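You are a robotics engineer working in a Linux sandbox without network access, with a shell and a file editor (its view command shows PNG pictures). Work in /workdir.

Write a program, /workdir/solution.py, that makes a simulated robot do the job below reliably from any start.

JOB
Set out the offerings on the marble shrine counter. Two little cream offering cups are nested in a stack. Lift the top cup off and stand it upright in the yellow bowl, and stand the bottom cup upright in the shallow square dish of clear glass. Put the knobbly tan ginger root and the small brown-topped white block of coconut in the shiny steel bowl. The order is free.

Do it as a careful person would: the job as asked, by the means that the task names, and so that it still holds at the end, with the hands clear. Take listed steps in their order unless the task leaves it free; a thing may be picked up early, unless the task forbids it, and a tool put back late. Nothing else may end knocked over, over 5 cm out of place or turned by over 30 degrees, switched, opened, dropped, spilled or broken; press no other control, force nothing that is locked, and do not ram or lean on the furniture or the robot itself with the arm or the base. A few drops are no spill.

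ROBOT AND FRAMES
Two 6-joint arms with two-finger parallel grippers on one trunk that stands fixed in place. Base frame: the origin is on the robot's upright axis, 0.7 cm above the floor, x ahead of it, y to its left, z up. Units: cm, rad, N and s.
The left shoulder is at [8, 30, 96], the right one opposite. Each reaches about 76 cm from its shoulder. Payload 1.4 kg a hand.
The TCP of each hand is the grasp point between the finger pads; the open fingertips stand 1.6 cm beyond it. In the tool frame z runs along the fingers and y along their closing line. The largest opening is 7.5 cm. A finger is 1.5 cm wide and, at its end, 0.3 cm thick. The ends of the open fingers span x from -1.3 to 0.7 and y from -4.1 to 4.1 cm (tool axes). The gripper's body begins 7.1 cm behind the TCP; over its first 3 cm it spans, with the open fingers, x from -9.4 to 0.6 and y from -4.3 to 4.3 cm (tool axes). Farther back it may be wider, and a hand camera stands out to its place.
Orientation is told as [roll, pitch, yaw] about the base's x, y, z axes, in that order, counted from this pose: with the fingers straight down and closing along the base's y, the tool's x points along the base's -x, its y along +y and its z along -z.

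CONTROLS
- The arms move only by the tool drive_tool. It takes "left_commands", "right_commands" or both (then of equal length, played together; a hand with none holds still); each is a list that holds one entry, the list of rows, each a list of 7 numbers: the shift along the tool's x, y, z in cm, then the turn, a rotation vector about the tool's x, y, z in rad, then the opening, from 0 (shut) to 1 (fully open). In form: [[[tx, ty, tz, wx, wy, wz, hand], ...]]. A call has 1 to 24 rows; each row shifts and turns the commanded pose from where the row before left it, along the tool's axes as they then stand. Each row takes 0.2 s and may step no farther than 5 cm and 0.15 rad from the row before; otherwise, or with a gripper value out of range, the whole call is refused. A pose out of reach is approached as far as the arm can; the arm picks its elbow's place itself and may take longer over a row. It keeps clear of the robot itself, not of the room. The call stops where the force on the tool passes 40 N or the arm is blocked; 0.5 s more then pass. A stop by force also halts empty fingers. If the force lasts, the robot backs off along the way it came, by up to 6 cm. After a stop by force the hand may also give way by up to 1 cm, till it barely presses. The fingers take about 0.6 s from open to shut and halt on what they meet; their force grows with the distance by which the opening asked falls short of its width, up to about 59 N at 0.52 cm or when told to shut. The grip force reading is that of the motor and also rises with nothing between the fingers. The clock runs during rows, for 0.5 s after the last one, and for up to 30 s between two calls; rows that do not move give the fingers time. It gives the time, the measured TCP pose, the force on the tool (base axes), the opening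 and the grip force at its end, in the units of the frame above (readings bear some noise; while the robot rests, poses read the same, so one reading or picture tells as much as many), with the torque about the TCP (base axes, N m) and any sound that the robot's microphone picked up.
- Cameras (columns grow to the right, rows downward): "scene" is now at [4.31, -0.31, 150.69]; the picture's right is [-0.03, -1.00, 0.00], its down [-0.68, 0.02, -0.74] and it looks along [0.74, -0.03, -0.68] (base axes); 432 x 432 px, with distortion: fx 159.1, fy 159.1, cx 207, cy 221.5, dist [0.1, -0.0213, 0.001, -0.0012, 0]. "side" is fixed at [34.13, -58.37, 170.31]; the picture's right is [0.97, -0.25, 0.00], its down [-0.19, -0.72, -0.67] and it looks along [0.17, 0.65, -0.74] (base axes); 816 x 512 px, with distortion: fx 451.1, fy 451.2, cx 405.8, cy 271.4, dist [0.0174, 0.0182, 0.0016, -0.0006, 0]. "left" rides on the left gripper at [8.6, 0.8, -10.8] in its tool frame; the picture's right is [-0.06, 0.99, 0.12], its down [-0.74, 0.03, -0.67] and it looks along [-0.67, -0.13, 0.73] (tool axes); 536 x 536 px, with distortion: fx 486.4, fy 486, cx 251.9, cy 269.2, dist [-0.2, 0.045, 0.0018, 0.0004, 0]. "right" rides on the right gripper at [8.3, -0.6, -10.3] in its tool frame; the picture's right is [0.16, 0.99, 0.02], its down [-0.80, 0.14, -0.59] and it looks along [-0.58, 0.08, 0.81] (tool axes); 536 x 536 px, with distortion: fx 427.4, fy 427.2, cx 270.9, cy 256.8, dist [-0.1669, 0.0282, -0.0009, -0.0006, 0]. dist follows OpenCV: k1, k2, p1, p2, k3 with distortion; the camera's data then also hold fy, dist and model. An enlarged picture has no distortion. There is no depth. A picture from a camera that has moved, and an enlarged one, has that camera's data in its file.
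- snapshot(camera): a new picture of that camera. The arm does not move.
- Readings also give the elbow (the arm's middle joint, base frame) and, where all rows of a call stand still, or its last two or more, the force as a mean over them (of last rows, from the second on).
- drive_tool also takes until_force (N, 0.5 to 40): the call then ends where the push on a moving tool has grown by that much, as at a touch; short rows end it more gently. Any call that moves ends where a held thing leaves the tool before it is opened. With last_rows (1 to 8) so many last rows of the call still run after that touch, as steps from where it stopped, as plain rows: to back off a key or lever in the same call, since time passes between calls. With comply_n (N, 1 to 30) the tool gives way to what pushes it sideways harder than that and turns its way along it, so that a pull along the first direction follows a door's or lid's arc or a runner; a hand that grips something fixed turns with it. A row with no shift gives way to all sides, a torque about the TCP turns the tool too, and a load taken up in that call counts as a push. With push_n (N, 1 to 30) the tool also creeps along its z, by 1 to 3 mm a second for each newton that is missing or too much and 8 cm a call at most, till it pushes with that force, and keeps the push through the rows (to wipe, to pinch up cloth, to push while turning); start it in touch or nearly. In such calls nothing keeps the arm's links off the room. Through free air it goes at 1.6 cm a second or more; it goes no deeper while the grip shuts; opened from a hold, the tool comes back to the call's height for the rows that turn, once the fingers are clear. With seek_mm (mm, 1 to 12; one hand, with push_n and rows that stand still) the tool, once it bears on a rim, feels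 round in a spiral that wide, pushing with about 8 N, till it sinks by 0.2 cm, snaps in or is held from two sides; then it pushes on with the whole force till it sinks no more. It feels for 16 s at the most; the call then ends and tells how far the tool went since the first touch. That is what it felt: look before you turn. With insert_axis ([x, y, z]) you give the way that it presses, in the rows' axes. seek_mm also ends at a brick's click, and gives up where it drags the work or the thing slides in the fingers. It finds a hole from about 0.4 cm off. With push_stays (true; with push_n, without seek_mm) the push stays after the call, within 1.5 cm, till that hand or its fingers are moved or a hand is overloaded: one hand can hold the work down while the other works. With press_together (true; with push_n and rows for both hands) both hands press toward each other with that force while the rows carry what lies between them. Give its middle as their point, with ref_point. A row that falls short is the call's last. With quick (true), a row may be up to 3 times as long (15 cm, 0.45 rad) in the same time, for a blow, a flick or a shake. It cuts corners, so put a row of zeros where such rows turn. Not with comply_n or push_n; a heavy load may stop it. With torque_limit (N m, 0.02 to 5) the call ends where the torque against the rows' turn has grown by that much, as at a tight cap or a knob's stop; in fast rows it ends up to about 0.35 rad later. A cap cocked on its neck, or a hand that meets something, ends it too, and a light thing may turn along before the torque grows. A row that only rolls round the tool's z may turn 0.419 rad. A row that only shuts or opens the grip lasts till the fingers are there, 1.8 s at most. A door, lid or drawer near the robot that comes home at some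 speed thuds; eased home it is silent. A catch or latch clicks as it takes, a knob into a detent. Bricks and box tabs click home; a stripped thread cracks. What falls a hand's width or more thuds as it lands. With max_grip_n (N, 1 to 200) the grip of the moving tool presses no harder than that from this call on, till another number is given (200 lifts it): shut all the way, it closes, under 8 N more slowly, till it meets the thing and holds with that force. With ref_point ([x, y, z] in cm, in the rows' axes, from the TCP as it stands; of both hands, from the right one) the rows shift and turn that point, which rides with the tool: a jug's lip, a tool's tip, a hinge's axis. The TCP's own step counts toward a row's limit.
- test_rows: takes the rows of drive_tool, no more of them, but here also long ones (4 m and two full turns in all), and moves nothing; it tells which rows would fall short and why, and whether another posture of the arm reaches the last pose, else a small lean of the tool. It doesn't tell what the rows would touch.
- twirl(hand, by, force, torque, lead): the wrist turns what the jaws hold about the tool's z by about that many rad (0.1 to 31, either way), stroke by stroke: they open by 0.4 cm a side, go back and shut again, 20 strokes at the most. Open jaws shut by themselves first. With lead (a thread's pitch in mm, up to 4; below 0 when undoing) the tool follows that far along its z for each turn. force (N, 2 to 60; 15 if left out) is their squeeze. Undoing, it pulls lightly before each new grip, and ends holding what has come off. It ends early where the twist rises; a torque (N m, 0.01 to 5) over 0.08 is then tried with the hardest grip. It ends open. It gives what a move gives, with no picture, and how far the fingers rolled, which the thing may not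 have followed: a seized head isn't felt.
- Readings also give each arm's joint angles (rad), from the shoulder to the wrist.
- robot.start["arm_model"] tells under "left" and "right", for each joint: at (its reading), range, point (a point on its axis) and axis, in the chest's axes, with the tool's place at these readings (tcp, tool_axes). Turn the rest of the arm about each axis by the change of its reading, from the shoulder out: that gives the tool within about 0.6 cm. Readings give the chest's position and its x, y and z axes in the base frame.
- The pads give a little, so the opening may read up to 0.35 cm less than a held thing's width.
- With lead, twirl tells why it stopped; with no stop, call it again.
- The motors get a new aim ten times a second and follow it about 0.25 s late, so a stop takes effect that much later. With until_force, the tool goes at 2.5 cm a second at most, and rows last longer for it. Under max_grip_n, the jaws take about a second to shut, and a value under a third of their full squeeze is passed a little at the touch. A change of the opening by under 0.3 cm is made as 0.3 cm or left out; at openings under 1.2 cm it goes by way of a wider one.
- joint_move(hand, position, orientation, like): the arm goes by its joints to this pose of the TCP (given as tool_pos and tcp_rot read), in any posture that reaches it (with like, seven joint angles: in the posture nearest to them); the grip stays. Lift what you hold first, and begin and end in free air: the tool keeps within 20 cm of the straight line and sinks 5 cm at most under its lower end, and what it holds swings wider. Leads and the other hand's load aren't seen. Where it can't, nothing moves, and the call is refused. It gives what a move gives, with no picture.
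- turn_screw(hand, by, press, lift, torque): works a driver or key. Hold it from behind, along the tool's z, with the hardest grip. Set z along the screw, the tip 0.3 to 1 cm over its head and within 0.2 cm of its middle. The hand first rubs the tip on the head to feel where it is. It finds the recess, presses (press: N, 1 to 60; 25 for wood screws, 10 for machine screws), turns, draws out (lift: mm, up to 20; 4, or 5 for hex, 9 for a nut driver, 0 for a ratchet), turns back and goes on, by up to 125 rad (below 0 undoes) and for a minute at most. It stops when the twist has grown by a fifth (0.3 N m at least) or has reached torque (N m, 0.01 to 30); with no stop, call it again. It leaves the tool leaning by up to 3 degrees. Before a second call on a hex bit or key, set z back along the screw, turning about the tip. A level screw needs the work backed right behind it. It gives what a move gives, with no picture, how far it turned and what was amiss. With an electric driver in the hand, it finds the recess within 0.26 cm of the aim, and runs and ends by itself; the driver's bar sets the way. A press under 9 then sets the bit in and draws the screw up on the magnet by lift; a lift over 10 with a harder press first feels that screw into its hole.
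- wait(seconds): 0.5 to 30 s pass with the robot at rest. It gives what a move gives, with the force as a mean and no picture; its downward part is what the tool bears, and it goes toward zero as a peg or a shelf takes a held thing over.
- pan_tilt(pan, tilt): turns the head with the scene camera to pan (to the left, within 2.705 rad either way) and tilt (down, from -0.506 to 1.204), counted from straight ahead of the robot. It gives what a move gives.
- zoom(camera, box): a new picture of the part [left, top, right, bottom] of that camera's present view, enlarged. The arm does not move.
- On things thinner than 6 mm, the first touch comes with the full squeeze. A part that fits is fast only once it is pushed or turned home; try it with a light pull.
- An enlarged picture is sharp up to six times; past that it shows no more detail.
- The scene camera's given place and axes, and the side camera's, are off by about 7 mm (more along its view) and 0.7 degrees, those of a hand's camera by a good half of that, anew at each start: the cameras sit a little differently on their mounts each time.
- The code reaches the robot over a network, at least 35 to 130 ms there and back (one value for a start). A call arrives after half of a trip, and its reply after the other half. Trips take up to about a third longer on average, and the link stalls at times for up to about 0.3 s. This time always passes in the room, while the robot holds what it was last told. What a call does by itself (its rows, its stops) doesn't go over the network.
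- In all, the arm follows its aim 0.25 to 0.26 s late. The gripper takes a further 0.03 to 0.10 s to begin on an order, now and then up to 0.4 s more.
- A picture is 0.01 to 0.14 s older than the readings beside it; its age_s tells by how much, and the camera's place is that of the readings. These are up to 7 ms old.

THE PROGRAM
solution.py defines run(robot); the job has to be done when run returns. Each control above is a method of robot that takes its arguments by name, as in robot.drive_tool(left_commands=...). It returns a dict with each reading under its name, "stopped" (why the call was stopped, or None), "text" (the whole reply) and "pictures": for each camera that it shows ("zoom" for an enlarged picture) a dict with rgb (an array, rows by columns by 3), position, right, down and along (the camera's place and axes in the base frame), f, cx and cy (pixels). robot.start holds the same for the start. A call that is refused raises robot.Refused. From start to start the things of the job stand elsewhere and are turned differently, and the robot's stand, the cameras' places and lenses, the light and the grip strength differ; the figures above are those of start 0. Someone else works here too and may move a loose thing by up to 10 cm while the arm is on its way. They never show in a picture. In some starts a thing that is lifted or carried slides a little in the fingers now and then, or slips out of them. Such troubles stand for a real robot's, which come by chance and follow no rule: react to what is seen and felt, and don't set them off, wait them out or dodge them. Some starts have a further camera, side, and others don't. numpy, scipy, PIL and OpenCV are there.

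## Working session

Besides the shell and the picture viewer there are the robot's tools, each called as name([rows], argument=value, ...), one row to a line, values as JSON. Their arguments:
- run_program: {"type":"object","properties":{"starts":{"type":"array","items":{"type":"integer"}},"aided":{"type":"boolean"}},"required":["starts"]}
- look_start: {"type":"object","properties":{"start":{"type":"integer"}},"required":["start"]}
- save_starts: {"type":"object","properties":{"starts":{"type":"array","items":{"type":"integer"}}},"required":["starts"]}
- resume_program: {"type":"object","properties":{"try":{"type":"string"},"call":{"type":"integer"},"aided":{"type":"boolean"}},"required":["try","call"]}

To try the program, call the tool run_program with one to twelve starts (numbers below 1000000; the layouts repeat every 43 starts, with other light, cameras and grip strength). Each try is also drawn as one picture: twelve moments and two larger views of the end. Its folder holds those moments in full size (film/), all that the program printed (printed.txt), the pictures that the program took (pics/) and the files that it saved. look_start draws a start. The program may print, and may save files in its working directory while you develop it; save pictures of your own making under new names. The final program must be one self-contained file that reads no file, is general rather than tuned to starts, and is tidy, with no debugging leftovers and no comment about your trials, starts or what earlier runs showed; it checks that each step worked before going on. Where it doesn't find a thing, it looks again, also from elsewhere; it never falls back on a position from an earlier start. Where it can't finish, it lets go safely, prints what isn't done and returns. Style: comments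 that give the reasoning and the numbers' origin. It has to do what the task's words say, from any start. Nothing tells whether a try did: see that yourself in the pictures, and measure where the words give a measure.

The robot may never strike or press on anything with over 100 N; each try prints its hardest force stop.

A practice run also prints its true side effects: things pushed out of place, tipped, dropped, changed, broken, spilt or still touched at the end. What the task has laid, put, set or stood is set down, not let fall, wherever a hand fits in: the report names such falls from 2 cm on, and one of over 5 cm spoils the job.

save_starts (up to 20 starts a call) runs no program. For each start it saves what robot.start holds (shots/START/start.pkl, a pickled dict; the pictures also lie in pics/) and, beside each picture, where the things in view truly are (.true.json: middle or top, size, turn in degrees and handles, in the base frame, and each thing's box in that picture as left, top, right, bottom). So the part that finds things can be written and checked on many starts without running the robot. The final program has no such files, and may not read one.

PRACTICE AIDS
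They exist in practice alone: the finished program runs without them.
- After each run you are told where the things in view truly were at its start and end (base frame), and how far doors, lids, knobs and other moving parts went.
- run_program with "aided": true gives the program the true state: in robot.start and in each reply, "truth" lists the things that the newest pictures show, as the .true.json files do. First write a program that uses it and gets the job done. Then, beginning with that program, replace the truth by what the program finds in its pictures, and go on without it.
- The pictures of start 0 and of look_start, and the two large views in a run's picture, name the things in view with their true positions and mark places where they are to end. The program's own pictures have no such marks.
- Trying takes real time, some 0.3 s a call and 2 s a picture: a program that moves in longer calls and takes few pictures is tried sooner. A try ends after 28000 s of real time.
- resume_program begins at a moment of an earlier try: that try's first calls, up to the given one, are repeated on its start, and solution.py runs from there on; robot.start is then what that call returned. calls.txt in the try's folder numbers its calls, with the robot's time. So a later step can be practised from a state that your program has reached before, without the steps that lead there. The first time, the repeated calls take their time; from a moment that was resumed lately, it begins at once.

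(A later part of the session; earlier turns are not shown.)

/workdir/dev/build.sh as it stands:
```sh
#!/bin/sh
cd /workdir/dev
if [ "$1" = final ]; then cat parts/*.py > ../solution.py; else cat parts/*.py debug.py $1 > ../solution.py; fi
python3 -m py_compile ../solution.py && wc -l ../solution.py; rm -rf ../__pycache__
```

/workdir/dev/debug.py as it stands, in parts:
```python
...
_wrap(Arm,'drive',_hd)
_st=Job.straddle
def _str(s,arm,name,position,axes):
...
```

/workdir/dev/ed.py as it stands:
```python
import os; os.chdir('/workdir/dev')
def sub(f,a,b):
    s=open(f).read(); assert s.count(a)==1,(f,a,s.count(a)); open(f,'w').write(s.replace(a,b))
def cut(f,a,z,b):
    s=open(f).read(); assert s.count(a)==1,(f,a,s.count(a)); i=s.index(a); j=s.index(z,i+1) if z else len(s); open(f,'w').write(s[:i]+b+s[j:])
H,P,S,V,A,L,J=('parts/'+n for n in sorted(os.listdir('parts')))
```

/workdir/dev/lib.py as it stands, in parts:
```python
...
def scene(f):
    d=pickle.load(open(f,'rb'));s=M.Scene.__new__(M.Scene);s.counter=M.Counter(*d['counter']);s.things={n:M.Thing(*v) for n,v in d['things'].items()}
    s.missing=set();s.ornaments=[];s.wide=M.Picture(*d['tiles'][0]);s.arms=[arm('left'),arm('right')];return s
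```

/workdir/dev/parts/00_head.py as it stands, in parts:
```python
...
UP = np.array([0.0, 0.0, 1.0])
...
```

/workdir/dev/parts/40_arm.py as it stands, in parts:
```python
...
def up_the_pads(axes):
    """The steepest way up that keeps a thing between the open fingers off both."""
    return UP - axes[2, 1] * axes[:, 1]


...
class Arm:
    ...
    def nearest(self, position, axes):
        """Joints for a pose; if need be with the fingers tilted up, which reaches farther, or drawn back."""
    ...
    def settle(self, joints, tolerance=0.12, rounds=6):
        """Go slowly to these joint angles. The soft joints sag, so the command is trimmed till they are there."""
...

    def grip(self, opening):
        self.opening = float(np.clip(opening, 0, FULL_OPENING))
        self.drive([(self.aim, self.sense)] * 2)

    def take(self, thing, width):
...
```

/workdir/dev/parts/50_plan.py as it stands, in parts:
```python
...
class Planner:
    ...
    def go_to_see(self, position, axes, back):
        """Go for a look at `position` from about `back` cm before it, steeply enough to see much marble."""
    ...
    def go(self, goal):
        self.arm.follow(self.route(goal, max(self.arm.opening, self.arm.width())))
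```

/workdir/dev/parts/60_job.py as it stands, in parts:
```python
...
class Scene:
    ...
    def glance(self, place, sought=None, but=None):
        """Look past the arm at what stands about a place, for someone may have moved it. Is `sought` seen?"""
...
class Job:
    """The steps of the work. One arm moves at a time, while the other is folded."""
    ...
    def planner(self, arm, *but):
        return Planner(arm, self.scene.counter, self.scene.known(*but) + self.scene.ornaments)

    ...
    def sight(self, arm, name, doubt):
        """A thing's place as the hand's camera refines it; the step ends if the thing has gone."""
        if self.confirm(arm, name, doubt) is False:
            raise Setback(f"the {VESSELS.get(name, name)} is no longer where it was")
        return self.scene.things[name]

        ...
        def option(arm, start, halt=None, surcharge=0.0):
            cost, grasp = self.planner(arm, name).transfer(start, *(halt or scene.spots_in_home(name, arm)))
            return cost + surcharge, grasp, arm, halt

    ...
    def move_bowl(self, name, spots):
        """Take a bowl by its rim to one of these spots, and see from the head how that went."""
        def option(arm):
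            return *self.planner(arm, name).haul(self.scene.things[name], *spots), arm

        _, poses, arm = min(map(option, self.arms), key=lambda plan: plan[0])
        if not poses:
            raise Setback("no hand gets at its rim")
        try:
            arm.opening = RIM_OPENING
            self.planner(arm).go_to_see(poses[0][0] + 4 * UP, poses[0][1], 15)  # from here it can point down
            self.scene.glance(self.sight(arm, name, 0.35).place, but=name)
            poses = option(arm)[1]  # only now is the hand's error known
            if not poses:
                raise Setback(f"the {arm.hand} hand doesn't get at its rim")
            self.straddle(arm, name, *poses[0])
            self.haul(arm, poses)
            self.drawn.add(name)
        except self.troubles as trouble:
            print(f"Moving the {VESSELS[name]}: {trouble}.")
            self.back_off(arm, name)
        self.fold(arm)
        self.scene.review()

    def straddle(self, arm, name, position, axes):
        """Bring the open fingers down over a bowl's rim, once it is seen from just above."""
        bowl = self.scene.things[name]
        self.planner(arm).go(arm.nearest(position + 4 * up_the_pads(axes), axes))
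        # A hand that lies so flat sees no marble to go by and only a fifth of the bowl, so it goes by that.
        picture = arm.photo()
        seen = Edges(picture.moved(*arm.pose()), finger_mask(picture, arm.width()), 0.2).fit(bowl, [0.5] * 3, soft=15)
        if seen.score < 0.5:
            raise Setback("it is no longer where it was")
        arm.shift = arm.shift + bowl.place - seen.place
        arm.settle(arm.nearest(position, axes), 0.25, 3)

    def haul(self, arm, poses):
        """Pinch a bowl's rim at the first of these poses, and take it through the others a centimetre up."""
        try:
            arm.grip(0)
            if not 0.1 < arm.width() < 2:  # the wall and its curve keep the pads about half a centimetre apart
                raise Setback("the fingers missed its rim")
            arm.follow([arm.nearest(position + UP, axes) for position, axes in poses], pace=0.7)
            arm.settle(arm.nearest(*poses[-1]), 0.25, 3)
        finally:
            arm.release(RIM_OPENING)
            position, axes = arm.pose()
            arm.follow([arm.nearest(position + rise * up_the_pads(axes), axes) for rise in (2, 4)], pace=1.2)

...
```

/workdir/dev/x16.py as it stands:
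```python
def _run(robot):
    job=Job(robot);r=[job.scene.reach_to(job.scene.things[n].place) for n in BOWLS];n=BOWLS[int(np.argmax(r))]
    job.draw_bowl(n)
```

run_program(starts=[42,85,128,171,214,257,194,66], aided=true)

```text
start 42: the program ran to its end; ended at 66 s after 49 calls; force stops 0; side effects: none; picture: runs/079_start42/film.png
truly, at the start (base frame, cm): offering cup middle [57.0, 7.0, 98.0], turned -176.0 degrees; yellow dish middle [75.4, 1.0, 98.1], turned -87.0 degrees; offering cup middle [57.0, 7.0, 96.9], turned -176.0 degrees; glass ashtray middle [58.1, -22.0, 96.3], turned -134.0 degrees; fresh ginger root middle [61.1, 41.8, 96.2], turned 95.0 degrees; weighing bowl middle [59.7, 25.9, 97.8], turned 121.0 degrees; dried coconut piece middle [52.3, 40.4, 95.9], turned -170.0 degrees; pagoda ornament middle [72.9, -14.8, 110.1], turned -129.0 degrees; pagoda ornament middle [78.0, -45.3, 113.9], turned 174.0 degrees; pagoda ornament middle [71.5, 41.9, 107.2], turned 173.0 degrees; incense bowl middle [57.2, 64.6, 99.6], turned -178.0 degrees
truly, at the end (base frame, cm): offering cup middle [57.0, 7.0, 98.0], turned -176.0 degrees; yellow dish middle [76.1, 0.7, 98.1], turned -92.0 degrees; offering cup middle [57.0, 7.0, 96.9], turned -176.0 degrees; glass ashtray middle [58.1, -22.0, 96.3], turned -134.0 degrees; fresh ginger root middle [61.1, 41.8, 96.2], turned 95.0 degrees; weighing bowl middle [59.7, 25.9, 97.8], turned 121.0 degrees; dried coconut piece middle [52.3, 40.4, 95.9], turned -170.0 degrees
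Moving the yellow bowl: the left arm was stopped.

start 85: the program ran to its end; ended at 60 s after 43 calls; force stops 0; side effects: yellow dish was pushed out of place; yellow dish is still touched; picture: runs/079_start85/film.png
truly, at the start (base frame, cm): offering cup middle [57.0, 7.0, 98.0], turned -176.0 degrees; yellow dish middle [75.4, 1.0, 98.1], turned -87.0 degrees; offering cup middle [57.0, 7.0, 96.9], turned -176.0 degrees; glass ashtray middle [58.1, -22.0, 96.3], turned -134.0 degrees; fresh ginger root middle [61.1, 41.8, 96.2], turned 95.0 degrees; weighing bowl middle [59.7, 25.9, 97.8], turned 121.0 degrees; dried coconut piece middle [52.3, 40.4, 95.9], turned -170.0 degrees; pagoda ornament middle [72.9, -14.8, 110.1], turned -129.0 degrees; pagoda ornament middle [78.0, -45.3, 113.9], turned 174.0 degrees; pagoda ornament middle [71.5, 41.9, 107.2], turned 173.0 degrees
truly, at the end (base frame, cm): offering cup middle [57.0, 7.0, 98.0], turned -176.0 degrees; yellow dish middle [18.9, 11.2, 100.1], turned -80.0 degrees; offering cup middle [57.0, 7.0, 96.9], turned -176.0 degrees; glass ashtray middle [58.1, -22.0, 96.3], turned -134.0 degrees; fresh ginger root middle [61.1, 41.8, 96.2], turned 95.0 degrees; weighing bowl middle [59.7, 25.9, 97.8], turned 121.0 degrees; dried coconut piece middle [52.3, 40.4, 95.9], turned -170.0 degrees
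Moving the yellow bowl: the left arm was stopped.

start 128: the program ran to its end; ended at 69 s after 57 calls; force stops 0; side effects: none; picture: runs/079_start128/film.png
truly, at the start (base frame, cm): offering cup middle [57.0, 7.0, 98.0], turned -176.0 degrees; yellow dish middle [75.4, 1.0, 98.1], turned -87.0 degrees; offering cup middle [57.0, 7.0, 96.9], turned -176.0 degrees; glass ashtray middle [58.1, -22.0, 96.3], turned -134.0 degrees; fresh ginger root middle [61.1, 41.8, 96.2], turned 95.0 degrees; weighing bowl middle [59.7, 25.9, 97.8], turned 121.0 degrees; dried coconut piece middle [52.3, 40.4, 95.9], turned -170.0 degrees; pagoda ornament middle [72.9, -14.8, 110.1], turned -129.0 degrees; pagoda ornament middle [78.0, -45.3, 113.9], turned 174.0 degrees; pagoda ornament middle [71.5, 41.9, 107.2], turned 173.0 degrees; incense bowl middle [57.2, 64.6, 99.6], turned -178.0 degrees
truly, at the end (base frame, cm): offering cup middle [57.0, 7.0, 98.0], turned -176.0 degrees; yellow dish middle [71.7, 1.7, 98.1], turned -86.0 degrees; offering cup middle [57.0, 7.0, 96.9], turned -176.0 degrees; glass ashtray middle [58.1, -22.0, 96.3], turned -134.0 degrees; fresh ginger root middle [61.1, 41.8, 96.2], turned 95.0 degrees; weighing bowl middle [59.7, 25.9, 97.8], turned 121.0 degrees; dried coconut piece middle [52.3, 40.4, 95.9], turned -170.0 degrees

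start 171: the program ran to its end; ended at 61 s after 44 calls; force stops 0; side effects: yellow dish was pushed out of place; yellow dish is still touched; picture: runs/079_start171/film.png
truly, at the start (base frame, cm): offering cup middle [57.0, 7.0, 98.0], turned -176.0 degrees; yellow dish middle [75.4, 1.0, 98.1], turned -87.0 degrees; offering cup middle [57.0, 7.0, 96.9], turned -176.0 degrees; glass ashtray middle [58.1, -22.0, 96.3], turned -134.0 degrees; fresh ginger root middle [61.1, 41.8, 96.2], turned 95.0 degrees; weighing bowl middle [59.7, 25.9, 97.8], turned 121.0 degrees; dried coconut piece middle [52.3, 40.4, 95.9], turned -170.0 degrees; pagoda ornament middle [72.9, -14.8, 110.1], turned -129.0 degrees; pagoda ornament middle [78.0, -45.3, 113.9], turned 174.0 degrees; pagoda ornament middle [71.5, 41.9, 107.2], turned 173.0 degrees; incense bowl middle [57.2, 64.6, 99.6], turned -178.0 degrees
truly, at the end (base frame, cm): offering cup middle [57.0, 7.0, 98.0], turned -176.0 degrees; yellow dish middle [19.0, 11.2, 100.5], turned -81.0 degrees; offering cup middle [57.0, 7.0, 96.9], turned -176.0 degrees; glass ashtray middle [58.1, -22.0, 96.3], turned -134.0 degrees; fresh ginger root middle [61.1, 41.8, 96.2], turned 95.0 degrees; weighing bowl middle [59.7, 25.9, 97.8], turned 121.0 degrees; dried coconut piece middle [52.3, 40.4, 95.9], turned -170.0 degrees
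Moving the yellow bowl: the left arm was stopped.

start 214: the program ran to its end; ended at 74 s after 59 calls; force stops 0; side effects: none; picture: runs/079_start214/film.png
truly, at the start (base frame, cm): offering cup middle [57.0, 7.0, 98.0], turned -176.0 degrees; yellow dish middle [75.4, 1.0, 98.1], turned -87.0 degrees; offering cup middle [57.0, 7.0, 96.9], turned -176.0 degrees; glass ashtray middle [58.1, -22.0, 96.3], turned -134.0 degrees; fresh ginger root middle [61.1, 41.8, 96.2], turned 95.0 degrees; weighing bowl middle [59.7, 25.9, 97.8], turned 121.0 degrees; dried coconut piece middle [52.3, 40.4, 95.9], turned -170.0 degrees; pagoda ornament middle [72.9, -14.8, 110.1], turned -129.0 degrees; pagoda ornament middle [78.0, -45.3, 113.9], turned 174.0 degrees; pagoda ornament middle [71.5, 41.9, 107.2], turned 173.0 degrees
truly, at the end (base frame, cm): offering cup middle [57.0, 7.0, 98.0], turned -176.0 degrees; yellow dish middle [72.4, 1.7, 98.1], turned -82.0 degrees; offering cup middle [57.0, 7.0, 96.9], turned -176.0 degrees; glass ashtray middle [58.1, -22.0, 96.3], turned -134.0 degrees; fresh ginger root middle [61.1, 41.8, 96.2], turned 95.0 degrees; weighing bowl middle [59.7, 25.9, 97.8], turned 121.0 degrees; dried coconut piece middle [52.3, 40.4, 95.9], turned -170.0 degrees

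start 257: the program ran to its end; ended at 54 s after 23 calls; force stops 0; side effects: none; picture: runs/079_start257/film.png
truly, at the start (base frame, cm): offering cup middle [57.0, 7.0, 98.0], turned -176.0 degrees; yellow dish middle [75.4, 1.0, 98.1], turned -87.0 degrees; offering cup middle [57.0, 7.0, 96.9], turned -176.0 degrees; glass ashtray middle [58.1, -22.0, 96.3], turned -134.0 degrees; fresh ginger root middle [61.1, 41.8, 96.2], turned 95.0 degrees; weighing bowl middle [59.7, 25.9, 97.8], turned 121.0 degrees; dried coconut piece middle [52.3, 40.4, 95.9], turned -170.0 degrees; pagoda ornament middle [72.9, -14.8, 110.1], turned -129.0 degrees; pagoda ornament middle [78.0, -45.3, 113.9], turned 174.0 degrees; pagoda ornament middle [71.5, 41.9, 107.2], turned 173.0 degrees; incense bowl middle [57.2, 64.6, 99.6], turned -178.0 degrees
truly, at the end (base frame, cm): offering cup middle [57.0, 7.0, 98.0], turned -176.0 degrees; yellow dish middle [67.6, -5.1, 98.1], turned -88.0 degrees; offering cup middle [57.0, 7.0, 96.9], turned -176.0 degrees; glass ashtray middle [58.1, -22.0, 96.3], turned -134.0 degrees; fresh ginger root middle [61.1, 41.8, 96.2], turned 95.0 degrees; weighing bowl middle [59.7, 25.9, 97.8], turned 121.0 degrees; dried coconut piece middle [52.3, 40.4, 95.9], turned -170.0 degrees
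Moving the yellow bowl: it is no longer where it was.

start 194: the program ran to its end; ended at 75 s after 48 calls; force stops 0; side effects: none; picture: runs/079_start194/film.png
truly, at the start (base frame, cm): offering cup middle [63.8, -3.9, 98.0], turned -179.0 degrees; yellow dish middle [69.3, -14.7, 98.1], turned 91.0 degrees; offering cup middle [63.8, -3.9, 96.9], turned -179.0 degrees; glass ashtray middle [64.4, -32.4, 96.4], turned -95.0 degrees; fresh ginger root middle [61.5, 19.3, 96.2], turned -170.0 degrees; weighing bowl middle [76.3, 12.2, 97.9], turned -111.0 degrees; dried coconut piece middle [63.5, 27.2, 95.9], turned 131.0 degrees; incense bowl middle [66.9, 52.0, 99.6], turned 171.0 degrees; pagoda ornament middle [77.7, 38.7, 108.1], turned -171.0 degrees; pagoda ornament middle [80.7, -28.7, 109.7], turned -175.0 degrees
truly, at the end (base frame, cm): offering cup middle [63.8, -3.9, 98.0], turned -179.0 degrees; yellow dish middle [69.3, -14.7, 98.1], turned 91.0 degrees; offering cup middle [63.8, -3.9, 96.9], turned -179.0 degrees; glass ashtray middle [64.4, -32.4, 96.4], turned -95.0 degrees; fresh ginger root middle [61.5, 19.3, 96.2], turned -170.0 degrees; weighing bowl middle [73.6, 12.6, 97.9], turned -114.0 degrees; dried coconut piece middle [63.5, 27.2, 95.9], turned 131.0 degrees

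start 66: the program ran to its end; ended at 73 s after 52 calls; force stops 0; side effects: none; picture: runs/079_start66/film.png
truly, at the start (base frame, cm): offering cup middle [60.3, -0.5, 98.7], turned -177.0 degrees; yellow dish middle [73.5, -3.8, 98.8], turned 17.0 degrees; offering cup middle [60.3, -0.5, 97.5], turned -177.0 degrees; glass ashtray middle [64.1, -26.9, 97.0], turned 60.0 degrees; fresh ginger root middle [61.5, 37.1, 96.8], turned -91.0 degrees; weighing bowl middle [71.3, 12.4, 98.5], turned -103.0 degrees; dried coconut piece middle [63.6, 24.8, 96.5], turned -162.0 degrees; incense bowl middle [62.3, 55.8, 100.3], turned -162.0 degrees; pagoda ornament middle [77.5, 40.8, 107.2], turned 145.0 degrees; pagoda ornament middle [79.4, -19.2, 111.7], turned 176.0 degrees
truly, at the end (base frame, cm): offering cup middle [60.3, -0.5, 98.7], turned -177.0 degrees; yellow dish middle [70.6, -5.0, 98.8], turned 15.0 degrees; offering cup middle [60.3, -0.5, 97.5], turned -177.0 degrees; glass ashtray middle [64.1, -26.9, 97.0], turned 60.0 degrees; fresh ginger root middle [61.5, 37.1, 96.8], turned -91.0 degrees; weighing bowl middle [71.3, 12.4, 98.5], turned -103.0 degrees; dried coconut piece middle [63.6, 24.8, 96.5], turned -162.0 degrees
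```

```bash
cd /workdir/runs; for d in 079_*; do echo == $d; grep "HAUL\|STRADDLE\|grip\|TRUTH" $d/log.txt | cut -c1-150; done
```

```text
== 079_start128
 14   38.5 STRADDLE 0.76 [0.11 0.06 0.36] false [0.27, 0.2, 0.73, 0.19, 0.1, 0.36]
 15   40.4 HAUL left yellow step [-2.93  1.29 -0.02] rolls [35, 29, 29] ([75.4, 1.0, 98.1], -87, 0) reach 76.05
 16   43.5 TRUTH moved yellow [75.4, 1.0, 98.1] [75.9, 1.4, 98.7]
 18   43.5   grip 0.00 -> 0.54 32.00
 19   46.4 TRUTH moved yellow [75.9, 1.4, 98.7] [71.8, 2.5, 98.3]
 25   48.3 TRUTH moved yellow [72.0, 2.4, 98.4] [71.6, 1.7, 98.4]
 28   49.2 TRUTH moved yellow [71.6, 1.7, 98.4] [71.6, 1.7, 98.8]
 37   52.1 TRUTH moved yellow [71.5, 1.7, 98.7] [71.7, 1.7, 98.1]
== 079_start171
 14   39.5 STRADDLE 0.79 [0.94 0.69 0.17] false [0.37, 0.34, 0.56, 0.21, 0.18, 0.54]
 16   42.0 HAUL left yellow step [-3.01  1.43 -0.02] rolls [41, 35, 35] ([75.4, 1.0, 98.1], -87, 0) reach 75.73
 17   44.4 TRUTH moved yellow [75.4, 1.0, 98.1] [75.6, 1.9, 99.1]
 19   44.4   grip 0.00 -> 0.91 31.60
 20   47.4 TRUTH moved yellow [75.6, 1.9, 99.1] [71.7, 3.1, 99.3]
 23   48.5 TRUTH moved yellow [71.7, 3.1, 99.2] [71.7, 3.1, 98.7]
 26   49.4 TRUTH moved yellow [71.7, 3.1, 98.7] [71.5, 2.5, 99.6]
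 29   50.3 TRUTH moved yellow [71.5, 2.5, 99.7] [71.6, 2.6, 100.1]
 35   52.5 TRUTH moved yellow [71.6, 2.5, 100.4] [71.5, 2.6, 100.0]
 36   54.3 TRUTH moved yellow [71.5, 2.6, 100.0] [73.0, 3.7, 106.7]
 37   59.7 TRUTH moved yellow [73.0, 3.7, 106.7] [20.2, 10.3, 101.7]
 38   60.7 TRUTH moved yellow [20.2, 10.3, 101.7] [19.0, 11.2, 100.5]
== 079_start194
 14   43.5 STRADDLE 0.59 [-0.11 -0.87  0.17] false [0.54, 0.29, 0.38, 0.36, 0.49, 0.49]
 15   45.5 HAUL left steel step [-3.36  0.81 -0.02] rolls [-21, -15, -9] ([76.3, 12.2, 97.9], -111, 0) reach 72.00
 16   48.6 TRUTH moved steel [76.3, 12.2, 97.9] [76.7, 11.4, 98.3]
 18   48.6   grip 0.00 -> 0.60 27.50
 19   52.3 TRUTH moved steel [76.7, 11.4, 98.3] [73.4, 12.6, 98.1]
== 079_start214
 14   38.5 STRADDLE 0.73 [ 0.46  0.54 -0.15] false [0.53, 0.39, 0.75, 0.3, 0.34, 0.65]
 18   42.8 HAUL left yellow step [-3.17  1.48 -0.04] rolls [41, 35, 29] ([75.4, 1.0, 98.1], -87, 0) reach 75.87
 19   45.4 TRUTH moved yellow [75.4, 1.0, 98.1] [77.0, 1.4, 99.1]
 21   45.4   grip 0.00 -> 0.65 45.20
 22   49.1 TRUTH moved yellow [77.0, 1.4, 99.1] [72.7, 1.7, 98.7]
== 079_start257
 13   44.6 TRUTH moved yellow [75.4, 1.0, 98.1] [67.6, -5.1, 98.1]
 14   44.6 STRADDLE 0.43 [ 0.07 -0.59 -0.19] false [0.0, 0.0, 0.34, 0.55, 0.44, 0.41]
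== 079_start42
 14   37.2 STRADDLE 0.56 [-0.82 -0.29  0.24] false [0.0, 0.0, 0.64, 0.24, 0.54, 0.56]
 16   39.7 HAUL left yellow step [-3.06  1.08 -0.02] rolls [35, 35, 29] ([75.4, 1.0, 98.1], -87, 0) reach 75.30
 17   43.0 TRUTH moved yellow [75.4, 1.0, 98.1] [75.5, 0.4, 98.7]
 19   43.0   grip 0.00 -> 0.16 31.60
 20   44.5 TRUTH moved yellow [75.5, 0.4, 98.7] [76.1, 0.7, 98.1]
== 079_start66
 14   40.5 STRADDLE 0.67 [0.12 0.48 0.26] false [0.66, 0.65, 0.69, 0.78, 0.43, 0.41]
 16   43.3 HAUL right yellow step [-2.83 -1.73 -0.02] rolls [29, 23, 23] ([73.5, -3.8, 98.8], 17, 0) reach 73.37
 17   46.6 TRUTH moved yellow [73.5, -3.8, 98.8] [73.7, -3.5, 99.2]
 19   46.6   grip 0.00 -> 0.59 30.90
 20   49.7 TRUTH moved yellow [73.7, -3.5, 99.2] [70.8, -4.9, 98.9]
== 079_start85
 14   36.5 STRADDLE 0.81 [ 0.71  0.27 -0.03] false [0.5, 0.3, 0.77, 0.17, 0.31, 0.8]
 18   41.0 HAUL left yellow step [-2.98  1.29 -0.02] rolls [41, 35, 35] ([75.4, 1.0, 98.1], -87, 0) reach 76.13
 19   43.6 TRUTH moved yellow [75.4, 1.0, 98.1] [76.2, 2.1, 99.0]
 21   43.6   grip 0.00 -> 0.88 27.10
 22   46.6 TRUTH moved yellow [76.2, 2.1, 99.0] [72.3, 2.9, 99.3]
 25   47.8 TRUTH moved yellow [72.3, 2.9, 99.3] [72.3, 2.9, 98.8]
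 28   48.7 TRUTH moved yellow [72.3, 2.9, 98.8] [71.7, 2.0, 99.2]
 31   49.7 TRUTH moved yellow [71.7, 2.0, 99.2] [71.8, 2.0, 100.1]
 34   51.1 TRUTH moved yellow [71.8, 2.0, 100.1] [71.6, 2.1, 99.5]
 35   52.9 TRUTH moved yellow [71.6, 2.1, 99.5] [73.2, 3.4, 106.2]
 36   58.4 TRUTH moved yellow [73.2, 3.4, 106.2] [20.2, 10.2, 101.4]
 37   59.4 TRUTH moved yellow [20.2, 10.2, 101.4] [18.9, 11.2, 100.1]
```

```bash
cd /workdir/runs; for s in 85 171 42; do echo == $s; sed -n '/HAUL/,/PRINT/p' 079_start$s/log.txt | grep -v TRUTH | cut -c1-170; done
```

```text
== 85
 18   41.0 HAUL left yellow step [-2.98  1.29 -0.02] rolls [41, 35, 35] ([75.4, 1.0, 98.1], -87, 0) reach 76.13
 21   43.6    haul 0.00 0.88 [71.04 -1.67 98.98] ([76.2, 2.1, 99.0], -76, 18) [(57.0, 7.0, 98.0, 0)]
 21   43.6   grip 0.00 -> 0.88 27.10
 24   46.6    haul 0.00 0.88 [68.35 -0.01 99.01] ([72.3, 2.9, 99.3], -76, 12) [(57.0, 7.0, 98.0, 0)]
 27   47.8    haul 0.00 0.88 [68.37 -0.03 98.47] ([72.3, 2.9, 98.8], -76, 12) [(57.0, 7.0, 98.0, 0)]
 30   48.7    haul 0.00 0.88 [67.75 -0.81 98.94] ([71.7, 2.0, 99.2], -77, 12) [(57.0, 7.0, 98.0, 0)]
 33   49.7    haul 0.00 0.88 [68.   -0.53 99.74] ([71.8, 2.0, 100.1], -77, 13) [(57.0, 7.0, 98.0, 0)]
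 33   49.7   settle [ 0.03  0.02 -0.14] trim [ -3 -16  -3 -19   4   6] F [5.6, -2.9, -0.2]
 34   51.1 NOTE left hand out of reach, approached as far as the arm can row 1 (row 1: the arm can't take that pose from this posture; short by 0.0 cm and 0.052 rad)
 34   51.1 PRINT Moving the yellow bowl: the left arm was stopped.
== 171
 16   42.0 HAUL left yellow step [-3.01  1.43 -0.02] rolls [41, 35, 35] ([75.4, 1.0, 98.1], -87, 0) reach 75.73
 19   44.4    haul 0.00 0.91 [70.59 -2.14 99.23] ([75.6, 1.9, 99.1], -77, 17) [(57.0, 7.0, 98.0, 0)]
 19   44.4   grip 0.00 -> 0.91 31.60
 22   47.4    haul 0.00 0.90 [67.67 -0.3  99.28] ([71.7, 3.1, 99.2], -77, 11) [(57.0, 7.0, 98.0, 0)]
 25   48.5    haul 0.00 0.90 [67.7  -0.29 98.62] ([71.7, 3.1, 98.7], -77, 11) [(57.0, 7.0, 98.0, 0)]
 28   49.4    haul 0.00 0.90 [67.4  -0.89 99.48] ([71.5, 2.5, 99.7], -78, 12) [(57.0, 7.0, 98.0, 0)]
 31   50.3    haul 0.00 0.90 [67.69 -0.64 99.88] ([71.6, 2.6, 100.1], -78, 13) [(57.0, 7.0, 98.0, 0)]
 34   51.2    haul 0.00 0.90 [ 67.66  -0.73 100.27] ([71.6, 2.5, 100.4], -78, 13) [(57.0, 7.0, 98.0, 0)]
 34   51.2   settle [ 0.03 -0.02  0.07] trim [ -2 -22   0 -27   0   6] F [4.2, -1.9, -1.5]
 35   52.5 NOTE left hand out of reach, approached as far as the arm can row 1 (row 1: the arm can't take that pose from this posture; short by 0.0 cm and 0.052 rad)
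 35   52.5 PRINT Moving the yellow bowl: the left arm was stopped.
== 42
 16   39.7 HAUL left yellow step [-3.06  1.08 -0.02] rolls [35, 35, 29] ([75.4, 1.0, 98.1], -87, 0) reach 75.30
 19   43.0    haul 0.00 0.16 [ 70.31   0.53 101.74] ([75.5, 0.4, 98.7], -93, 10) [(57.0, 7.0, 98.0, 0)]
 19   43.0   grip 0.00 -> 0.16 31.60
 20   44.5 STOPPED stopped in row 4 (left hand): the held thing left the tool; the commanded pose is now the measured one
 23   45.4    haul 0.00 0.00 [ 70.08   0.55 102.92] ([76.1, 0.7, 98.1], -92, 0) [(57.0, 7.0, 98.0, 0)]
 26   46.5    haul 0.12 0.00 [ 70.07   0.54 102.88] ([76.1, 0.7, 98.1], -92, 0) [(57.0, 7.0, 98.0, 0)]
 29   47.9    haul 0.45 0.41 [ 70.1    0.61 102.76] ([76.1, 0.7, 98.1], -92, 0) [(57.0, 7.0, 98.0, 0)]
 32   49.2    haul 0.95 1.00 [ 70.08   0.57 102.78] ([76.1, 0.7, 98.1], -92, 0) [(57.0, 7.0, 98.0, 0)]
 40   58.1 PRINT Moving the yellow bowl: the left arm was stopped.
```

```bash
cd /workdir/dev; cat > /tmp/e.py <<'EOF'
from ed import *
cut(J,"            self.planner(arm).go_to_see(poses[0][0] + 4 * UP","            poses = option(arm)[1]",'''            for back in (15, 6):  # from the first it can point down at the marble; the second is a last check
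                self.planner(arm).go_to_see(poses[0][0] + 4 * UP, poses[0][1], back)
                bowl = self.sight(arm, name, 0.35)
            self.scene.glance(bowl.place, but=name)
''')
sub(J,"            self.straddle(arm, name, *poses[0])\n","")
cut(J,"    def straddle","        try:\n            arm.grip(0)",'''    def haul(self, arm, poses):
        """Pinch a bowl's rim at the first of these poses, and take it through the others a centimetre up."""
        position, axes = poses[0]
        self.planner(arm).go(arm.nearest(position + 4 * up_the_pads(axes), axes))
        arm.settle(arm.nearest(position, axes), 0.25, 3)
''')
cut('debug.py',"_st=Job.straddle",None,"")
sub(A,"""opening):
            self.grip(step)
""","""opening):
            with contextlib.suppress(Setback):  # a stop of the arm must not leave the fingers shut
                self.grip(step)
""")
EOF
PYTHONPATH=. python3 /tmp/e.py
sh build.sh x16.py
```

```text
1983 ../solution.py
```

run_program(starts=[42,85,128,171,214,257,194,66], aided=true)

```text
start 42: the program ran to its end; ended at 73 s after 54 calls; force stops 0; side effects: none; picture: runs/080_start42/film.png
truly, at the start (base frame, cm): offering cup middle [57.0, 7.0, 98.0], turned -176.0 degrees; yellow dish middle [75.4, 1.0, 98.1], turned -87.0 degrees; offering cup middle [57.0, 7.0, 96.9], turned -176.0 degrees; glass ashtray middle [58.1, -22.0, 96.3], turned -134.0 degrees; fresh ginger root middle [61.1, 41.8, 96.2], turned 95.0 degrees; weighing bowl middle [59.7, 25.9, 97.8], turned 121.0 degrees; dried coconut piece middle [52.3, 40.4, 95.9], turned -170.0 degrees; pagoda ornament middle [72.9, -14.8, 110.1], turned -129.0 degrees; pagoda ornament middle [78.0, -45.3, 113.9], turned 174.0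 degrees; pagoda ornament middle [71.5, 41.9, 107.2], turned 173.0 degrees; incense bowl middle [57.2, 64.6, 99.6], turned -178.0 degrees
truly, at the end (base frame, cm): offering cup middle [57.0, 7.0, 98.0], turned -176.0 degrees; yellow dish middle [71.6, 1.9, 98.1], turned -93.0 degrees; offering cup middle [57.0, 7.0, 96.9], turned -176.0 degrees; glass ashtray middle [58.1, -22.0, 96.3], turned -134.0 degrees; fresh ginger root middle [61.1, 41.8, 96.2], turned 95.0 degrees; weighing bowl middle [59.7, 25.9, 97.8], turned 121.0 degrees; dried coconut piece middle [52.3, 40.4, 95.9], turned -170.0 degrees

start 85: the program ran to its end; ended at 72 s after 57 calls; force stops 0; side effects: none; picture: runs/080_start85/film.png
truly, at the start (base frame, cm): offering cup middle [57.0, 7.0, 98.0], turned -176.0 degrees; yellow dish middle [75.4, 1.0, 98.1], turned -87.0 degrees; offering cup middle [57.0, 7.0, 96.9], turned -176.0 degrees; glass ashtray middle [58.1, -22.0, 96.3], turned -134.0 degrees; fresh ginger root middle [61.1, 41.8, 96.2], turned 95.0 degrees; weighing bowl middle [59.7, 25.9, 97.8], turned 121.0 degrees; dried coconut piece middle [52.3, 40.4, 95.9], turned -170.0 degrees; pagoda ornament middle [72.9, -14.8, 110.1], turned -129.0 degrees; pagoda ornament middle [78.0, -45.3, 113.9], turned 174.0 degrees; pagoda ornament middle [71.5, 41.9, 107.2], turned 173.0 degrees
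truly, at the end (base frame, cm): offering cup middle [57.0, 7.0, 98.0], turned -176.0 degrees; yellow dish middle [72.1, 2.2, 98.1], turned -95.0 degrees; offering cup middle [57.0, 7.0, 96.9], turned -176.0 degrees; glass ashtray middle [58.1, -22.0, 96.3], turned -134.0 degrees; fresh ginger root middle [61.1, 41.8, 96.2], turned 95.0 degrees; weighing bowl middle [59.7, 25.9, 97.8], turned 121.0 degrees; dried coconut piece middle [52.3, 40.4, 95.9], turned -170.0 degrees

start 128: the program ran to its end; ended at 73 s after 55 calls; force stops 0; side effects: none; picture: runs/080_start128/film.png
truly, at the start (base frame, cm): offering cup middle [57.0, 7.0, 98.0], turned -176.0 degrees; yellow dish middle [75.4, 1.0, 98.1], turned -87.0 degrees; offering cup middle [57.0, 7.0, 96.9], turned -176.0 degrees; glass ashtray middle [58.1, -22.0, 96.3], turned -134.0 degrees; fresh ginger root middle [61.1, 41.8, 96.2], turned 95.0 degrees; weighing bowl middle [59.7, 25.9, 97.8], turned 121.0 degrees; dried coconut piece middle [52.3, 40.4, 95.9], turned -170.0 degrees; pagoda ornament middle [72.9, -14.8, 110.1], turned -129.0 degrees; pagoda ornament middle [78.0, -45.3, 113.9], turned 174.0 degrees; pagoda ornament middle [71.5, 41.9, 107.2], turned 173.0 degrees; incense bowl middle [57.2, 64.6, 99.6], turned -178.0 degrees
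truly, at the end (base frame, cm): offering cup middle [57.0, 7.0, 98.0], turned -176.0 degrees; yellow dish middle [71.8, 1.9, 98.1], turned -92.0 degrees; offering cup middle [57.0, 7.0, 96.9], turned -176.0 degrees; glass ashtray middle [58.1, -22.0, 96.3], turned -134.0 degrees; fresh ginger root middle [61.1, 41.8, 96.2], turned 95.0 degrees; weighing bowl middle [59.7, 25.9, 97.8], turned 121.0 degrees; dried coconut piece middle [52.3, 40.4, 95.9], turned -170.0 degrees

start 171: the program ran to its end; ended at 72 s after 48 calls; force stops 0; side effects: none; picture: runs/080_start171/film.png
truly, at the start (base frame, cm): offering cup middle [57.0, 7.0, 98.0], turned -176.0 degrees; yellow dish middle [75.4, 1.0, 98.1], turned -87.0 degrees; offering cup middle [57.0, 7.0, 96.9], turned -176.0 degrees; glass ashtray middle [58.1, -22.0, 96.3], turned -134.0 degrees; fresh ginger root middle [61.1, 41.8, 96.2], turned 95.0 degrees; weighing bowl middle [59.7, 25.9, 97.8], turned 121.0 degrees; dried coconut piece middle [52.3, 40.4, 95.9], turned -170.0 degrees; pagoda ornament middle [72.9, -14.8, 110.1], turned -129.0 degrees; pagoda ornament middle [78.0, -45.3, 113.9], turned 174.0 degrees; pagoda ornament middle [71.5, 41.9, 107.2], turned 173.0 degrees; incense bowl middle [57.2, 64.6, 99.6], turned -178.0 degrees
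truly, at the end (base frame, cm): offering cup middle [57.0, 7.0, 98.0], turned -176.0 degrees; yellow dish middle [75.4, 1.0, 98.1], turned -87.0 degrees; offering cup middle [57.0, 7.0, 96.9], turned -176.0 degrees; glass ashtray middle [58.1, -22.0, 96.3], turned -134.0 degrees; fresh ginger root middle [61.1, 41.8, 96.2], turned 95.0 degrees; weighing bowl middle [59.7, 25.9, 97.8], turned 121.0 degrees; dried coconut piece middle [52.3, 40.4, 95.9], turned -170.0 degrees
Moving the yellow bowl: the fingers missed its rim.

start 214: the program ran to its end; ended at 77 s after 61 calls; force stops 0; side effects: none; picture: runs/080_start214/film.png
truly, at the start (base frame, cm): offering cup middle [57.0, 7.0, 98.0], turned -176.0 degrees; yellow dish middle [75.4, 1.0, 98.1], turned -87.0 degrees; offering cup middle [57.0, 7.0, 96.9], turned -176.0 degrees; glass ashtray middle [58.1, -22.0, 96.3], turned -134.0 degrees; fresh ginger root middle [61.1, 41.8, 96.2], turned 95.0 degrees; weighing bowl middle [59.7, 25.9, 97.8], turned 121.0 degrees; dried coconut piece middle [52.3, 40.4, 95.9], turned -170.0 degrees; pagoda ornament middle [72.9, -14.8, 110.1], turned -129.0 degrees; pagoda ornament middle [78.0, -45.3, 113.9], turned 174.0 degrees; pagoda ornament middle [71.5, 41.9, 107.2], turned 173.0 degrees
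truly, at the end (base frame, cm): offering cup middle [57.0, 7.0, 98.0], turned -176.0 degrees; yellow dish middle [72.3, 2.0, 98.1], turned -94.0 degrees; offering cup middle [57.0, 7.0, 96.9], turned -176.0 degrees; glass ashtray middle [58.1, -22.0, 96.3], turned -134.0 degrees; fresh ginger root middle [61.1, 41.8, 96.2], turned 95.0 degrees; weighing bowl middle [59.7, 25.9, 97.8], turned 121.0 degrees; dried coconut piece middle [52.3, 40.4, 95.9], turned -170.0 degrees

start 257: the program ran to its end; ended at 81 s after 60 calls; force stops 0; side effects: none; picture: runs/080_start257/film.png
truly, at the start (base frame, cm): offering cup middle [57.0, 7.0, 98.0], turned -176.0 degrees; yellow dish middle [75.4, 1.0, 98.1], turned -87.0 degrees; offering cup middle [57.0, 7.0, 96.9], turned -176.0 degrees; glass ashtray middle [58.1, -22.0, 96.3], turned -134.0 degrees; fresh ginger root middle [61.1, 41.8, 96.2], turned 95.0 degrees; weighing bowl middle [59.7, 25.9, 97.8], turned 121.0 degrees; dried coconut piece middle [52.3, 40.4, 95.9], turned -170.0 degrees; pagoda ornament middle [72.9, -14.8, 110.1], turned -129.0 degrees; pagoda ornament middle [78.0, -45.3, 113.9], turned 174.0 degrees; pagoda ornament middle [71.5, 41.9, 107.2], turned 173.0 degrees; incense bowl middle [57.2, 64.6, 99.6], turned -178.0 degrees
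truly, at the end (base frame, cm): offering cup middle [57.0, 7.0, 98.0], turned -176.0 degrees; yellow dish middle [71.4, 1.6, 98.1], turned -93.0 degrees; offering cup middle [57.0, 7.0, 96.9], turned -176.0 degrees; glass ashtray middle [58.1, -22.0, 96.3], turned -134.0 degrees; fresh ginger root middle [61.1, 41.8, 96.2], turned 95.0 degrees; weighing bowl middle [59.7, 25.9, 97.8], turned 121.0 degrees; dried coconut piece middle [52.3, 40.4, 95.9], turned -170.0 degrees

start 194: the program ran to its end; ended at 82 s after 58 calls; force stops 0; side effects: none; picture: runs/080_start194/film.png
truly, at the start (base frame, cm): offering cup middle [63.8, -3.9, 98.0], turned -179.0 degrees; yellow dish middle [69.3, -14.7, 98.1], turned 91.0 degrees; offering cup middle [63.8, -3.9, 96.9], turned -179.0 degrees; glass ashtray middle [64.4, -32.4, 96.4], turned -95.0 degrees; fresh ginger root middle [61.5, 19.3, 96.2], turned -170.0 degrees; weighing bowl middle [76.3, 12.2, 97.9], turned -111.0 degrees; dried coconut piece middle [63.5, 27.2, 95.9], turned 131.0 degrees; incense bowl middle [66.9, 52.0, 99.6], turned 171.0 degrees; pagoda ornament middle [77.7, 38.7, 108.1], turned -171.0 degrees; pagoda ornament middle [80.7, -28.7, 109.7], turned -175.0 degrees
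truly, at the end (base frame, cm): offering cup middle [63.8, -3.9, 98.0], turned -179.0 degrees; yellow dish middle [69.3, -14.7, 98.1], turned 91.0 degrees; offering cup middle [63.8, -3.9, 96.9], turned -179.0 degrees; glass ashtray middle [64.4, -32.4, 96.4], turned -95.0 degrees; fresh ginger root middle [61.5, 19.3, 96.2], turned -170.0 degrees; weighing bowl middle [73.5, 13.4, 97.9], turned -109.0 degrees; dried coconut piece middle [63.5, 27.2, 95.9], turned 131.0 degrees

start 66: the program ran to its end; ended at 79 s after 53 calls; force stops 0; side effects: none; picture: runs/080_start66/film.png
truly, at the start (base frame, cm): offering cup middle [60.3, -0.5, 98.7], turned -177.0 degrees; yellow dish middle [73.5, -3.8, 98.8], turned 17.0 degrees; offering cup middle [60.3, -0.5, 97.5], turned -177.0 degrees; glass ashtray middle [64.1, -26.9, 97.0], turned 60.0 degrees; fresh ginger root middle [61.5, 37.1, 96.8], turned -91.0 degrees; weighing bowl middle [71.3, 12.4, 98.5], turned -103.0 degrees; dried coconut piece middle [63.6, 24.8, 96.5], turned -162.0 degrees; incense bowl middle [62.3, 55.8, 100.3], turned -162.0 degrees; pagoda ornament middle [77.5, 40.8, 107.2], turned 145.0 degrees; pagoda ornament middle [79.4, -19.2, 111.7], turned 176.0 degrees
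truly, at the end (base frame, cm): offering cup middle [60.3, -0.5, 98.7], turned -177.0 degrees; yellow dish middle [70.6, -5.7, 98.8], turned 15.0 degrees; offering cup middle [60.3, -0.5, 97.5], turned -177.0 degrees; glass ashtray middle [64.1, -26.9, 97.0], turned 60.0 degrees; fresh ginger root middle [61.5, 37.1, 96.8], turned -91.0 degrees; weighing bowl middle [71.3, 12.4, 98.5], turned -103.0 degrees; dried coconut piece middle [63.6, 24.8, 96.5], turned -162.0 degrees
```

```bash
cd /workdir/runs; for d in 080_*; do echo == $d; grep "HAUL\|look\|confirm\|grip\|TRUTH" $d/log.txt | cut -c1-150; done
```

```text
== 080_start128
 11   36.9   look l reg [-0.24  0.24  0.86] [-2.02  2.69  0.73]
 11   36.9   confirm yellow 0.77 [-0.11  0.19  0.03]
 13   39.4   look l NOREG [-0.24  0.24  0.83] [-2.02  2.69  0.73]
 13   39.4   confirm yellow 0.67 [-0.06 -0.54  0.37]
 14   39.4 HAUL left yellow step [-2.85  1.75 -0.05] rolls [41, 29, 29] ([75.4, 1.0, 98.1], -87, 0) reach 75.99
 18   48.0 TRUTH moved yellow [75.4, 1.0, 98.1] [75.4, 0.5, 99.6]
 20   48.0   grip 0.00 -> 0.20 32.50
 21   52.0 TRUTH moved yellow [75.4, 0.5, 99.6] [72.1, 1.9, 98.5]
 27   54.0 TRUTH moved yellow [72.3, 1.8, 98.5] [72.0, 2.0, 98.5]
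 32   55.0   grip 0.00 -> 0.20 33.00
== 080_start171
 11   40.3   look l reg [-0.63  0.18 -0.49] [-2.69  1.73 -0.05]
 11   40.3   confirm yellow 0.79 [ 0.08  0.01 -0.08]
 13   42.8   look l reg [-0.1   0.38 -1.19] [-1.99  1.39 -0.51]
 13   42.8   confirm yellow 0.80 [ 0.12 -0.24 -0.16]
 14   42.8 HAUL left yellow step [-3.19  1.66 -0.02] rolls [41, 35, 35] ([75.4, 1.0, 98.1], -87, 0) reach 75.70
 19   50.0   grip 0.00 -> 0.00 31.60
== 080_start194
 11   40.9   look l reg [ 0.28  0.97 -0.75] [ 3.76 -1.46 -0.35]
 11   40.9   confirm steel 0.65 [ 0.15  0.04 -0.08]
 13   43.7   look l reg [ 0.11  0.95 -0.77] [ 3.48 -1.31 -0.46]
 13   43.7   confirm steel 0.75 [-0.13 -0.   -0.06]
 14   43.7 HAUL left steel step [-3.25  0.82 -0.02] rolls [-21, -15, -9] ([76.3, 12.2, 97.9], -111, 0) reach 71.94
 19   52.5 TRUTH moved steel [76.3, 12.2, 97.9] [77.1, 12.4, 98.6]
 21   52.5   grip 0.00 -> 0.66 44.50
 22   56.2 TRUTH moved steel [77.1, 12.4, 98.6] [73.9, 13.4, 98.1]
== 080_start214
 11   37.6   look l reg [-1.   -0.6  -0.69] [-2.63  2.57 -0.65]
 11   37.6   confirm yellow 0.75 [ 0.1  -0.06 -0.12]
 13   40.2   look l reg [-1.02 -0.35 -0.72] [-2.51  2.72 -0.55]
 13   40.2   confirm yellow 0.70 [ 0.07  0.03 -0.09]
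 14   40.2 HAUL left yellow step [-3.19  1.39 -0.02] rolls [41, 35, 35] ([75.4, 1.0, 98.1], -87, 0) reach 75.96
 18   48.6 TRUTH moved yellow [75.4, 1.0, 98.1] [76.5, 0.8, 99.1]
 20   48.6   grip 0.00 -> 0.19 32.70
 21   51.7 TRUTH moved yellow [76.5, 0.8, 99.1] [72.8, 1.9, 98.8]
== 080_start257
 11   42.0   look l reg [-1.26  1.47  0.06] [-1.87  2.16  0.33]
 11   42.0   confirm yellow 0.79 [-0.    0.21  0.02]
 13   44.3   look l NOREG [-1.26  1.47  0.04] [-1.87  2.16  0.33]
 13   44.3   confirm yellow 0.77 [ 0.48 -0.12  0.26]
 14   44.3 HAUL left yellow step [-3.49  1.35 -0.05] rolls [41, 29, 29] ([75.4, 1.0, 98.1], -87, 0) reach 76.03
 19   52.1   grip 0.00 -> 0.24 32.90
 20   56.4 TRUTH moved yellow [75.3, 0.7, 98.2] [71.8, 1.8, 98.3]
 38   63.5 TRUTH moved yellow [71.7, 1.8, 98.4] [71.4, 1.6, 98.2]
== 080_start42
 11   36.2   look l reg [-1.63  1.82  0.32] [-2.35  2.78 -0.47]
 11   36.2   confirm yellow 0.78 [ 0.15 -0.   -0.08]
 13   39.0   look l NOREG [-1.63  1.82  0.4 ] [-2.35  2.78 -0.47]
 13   39.0   confirm yellow 0.66 [-0.07 -0.58  0.42]
 14   39.0 HAUL left yellow step [-3.13  1.95 -0.05] rolls [41, 35, 29] ([75.4, 1.0, 98.1], -87, 0) reach 76.05
 20   49.4 TRUTH moved yellow [75.4, 1.0, 98.1] [76.0, 1.3, 99.8]
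 22   49.4   grip 0.00 -> 0.19 32.70
 23   52.9 TRUTH moved yellow [76.0, 1.3, 99.8] [71.7, 2.1, 98.7]
 32   57.0 TRUTH moved yellow [71.9, 2.1, 98.6] [71.6, 1.9, 98.1]
== 080_start66
 11   41.1   look r reg [-1.94  1.12  0.17] [-1.59 -0.73  2.27]
 11   41.1   confirm yellow 0.85 [ 0.07 -0.1  -0.1 ]
 13   43.5   look r NOREG [-1.94  1.12  0.27] [-1.59 -0.73  2.27]
 13   43.5   confirm yellow 0.72 [0.04 0.03 0.18]
 14   43.5 HAUL right yellow step [-2.89 -1.77 -0.02] rolls [29, 23, 23] ([73.5, -3.8, 98.8], 17, 0) reach 73.15
 20   53.6 TRUTH moved yellow [73.5, -3.8, 98.8] [73.5, -4.0, 99.1]
 22   53.6   grip 0.00 -> 0.52 30.80
 23   56.8 TRUTH moved yellow [73.5, -4.0, 99.1] [70.4, -5.7, 98.9]
== 080_start85
 11   34.1   look l reg [-0.85 -0.13 -1.19] [-2.68  2.74 -0.58]
 11   34.1   confirm yellow 0.79 [ 0.02  0.11 -0.01]
 13   36.8   look l reg [-0.86 -0.02 -1.04] [-2.24  2.53 -0.43]
 13   36.8   confirm yellow 0.79 [0.08 0.07 0.02]
 14   36.8 HAUL left yellow step [-3.1   1.23 -0.02] rolls [41, 35, 35] ([75.4, 1.0, 98.1], -87, 0) reach 76.20
 20   46.9 TRUTH moved yellow [75.4, 1.0, 98.1] [75.4, 1.4, 99.4]
 22   46.9   grip 0.00 -> 0.62 46.00
 23   49.9 TRUTH moved yellow [75.4, 1.4, 99.4] [71.8, 2.5, 99.0]
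 29   52.0 TRUTH moved yellow [71.9, 2.4, 98.8] [71.5, 2.1, 98.9]
 32   53.0 TRUTH moved yellow [71.5, 2.1, 98.9] [71.5, 2.0, 100.3]
 38   55.9 TRUTH moved yellow [71.5, 2.0, 100.3] [72.1, 2.2, 98.1]
```

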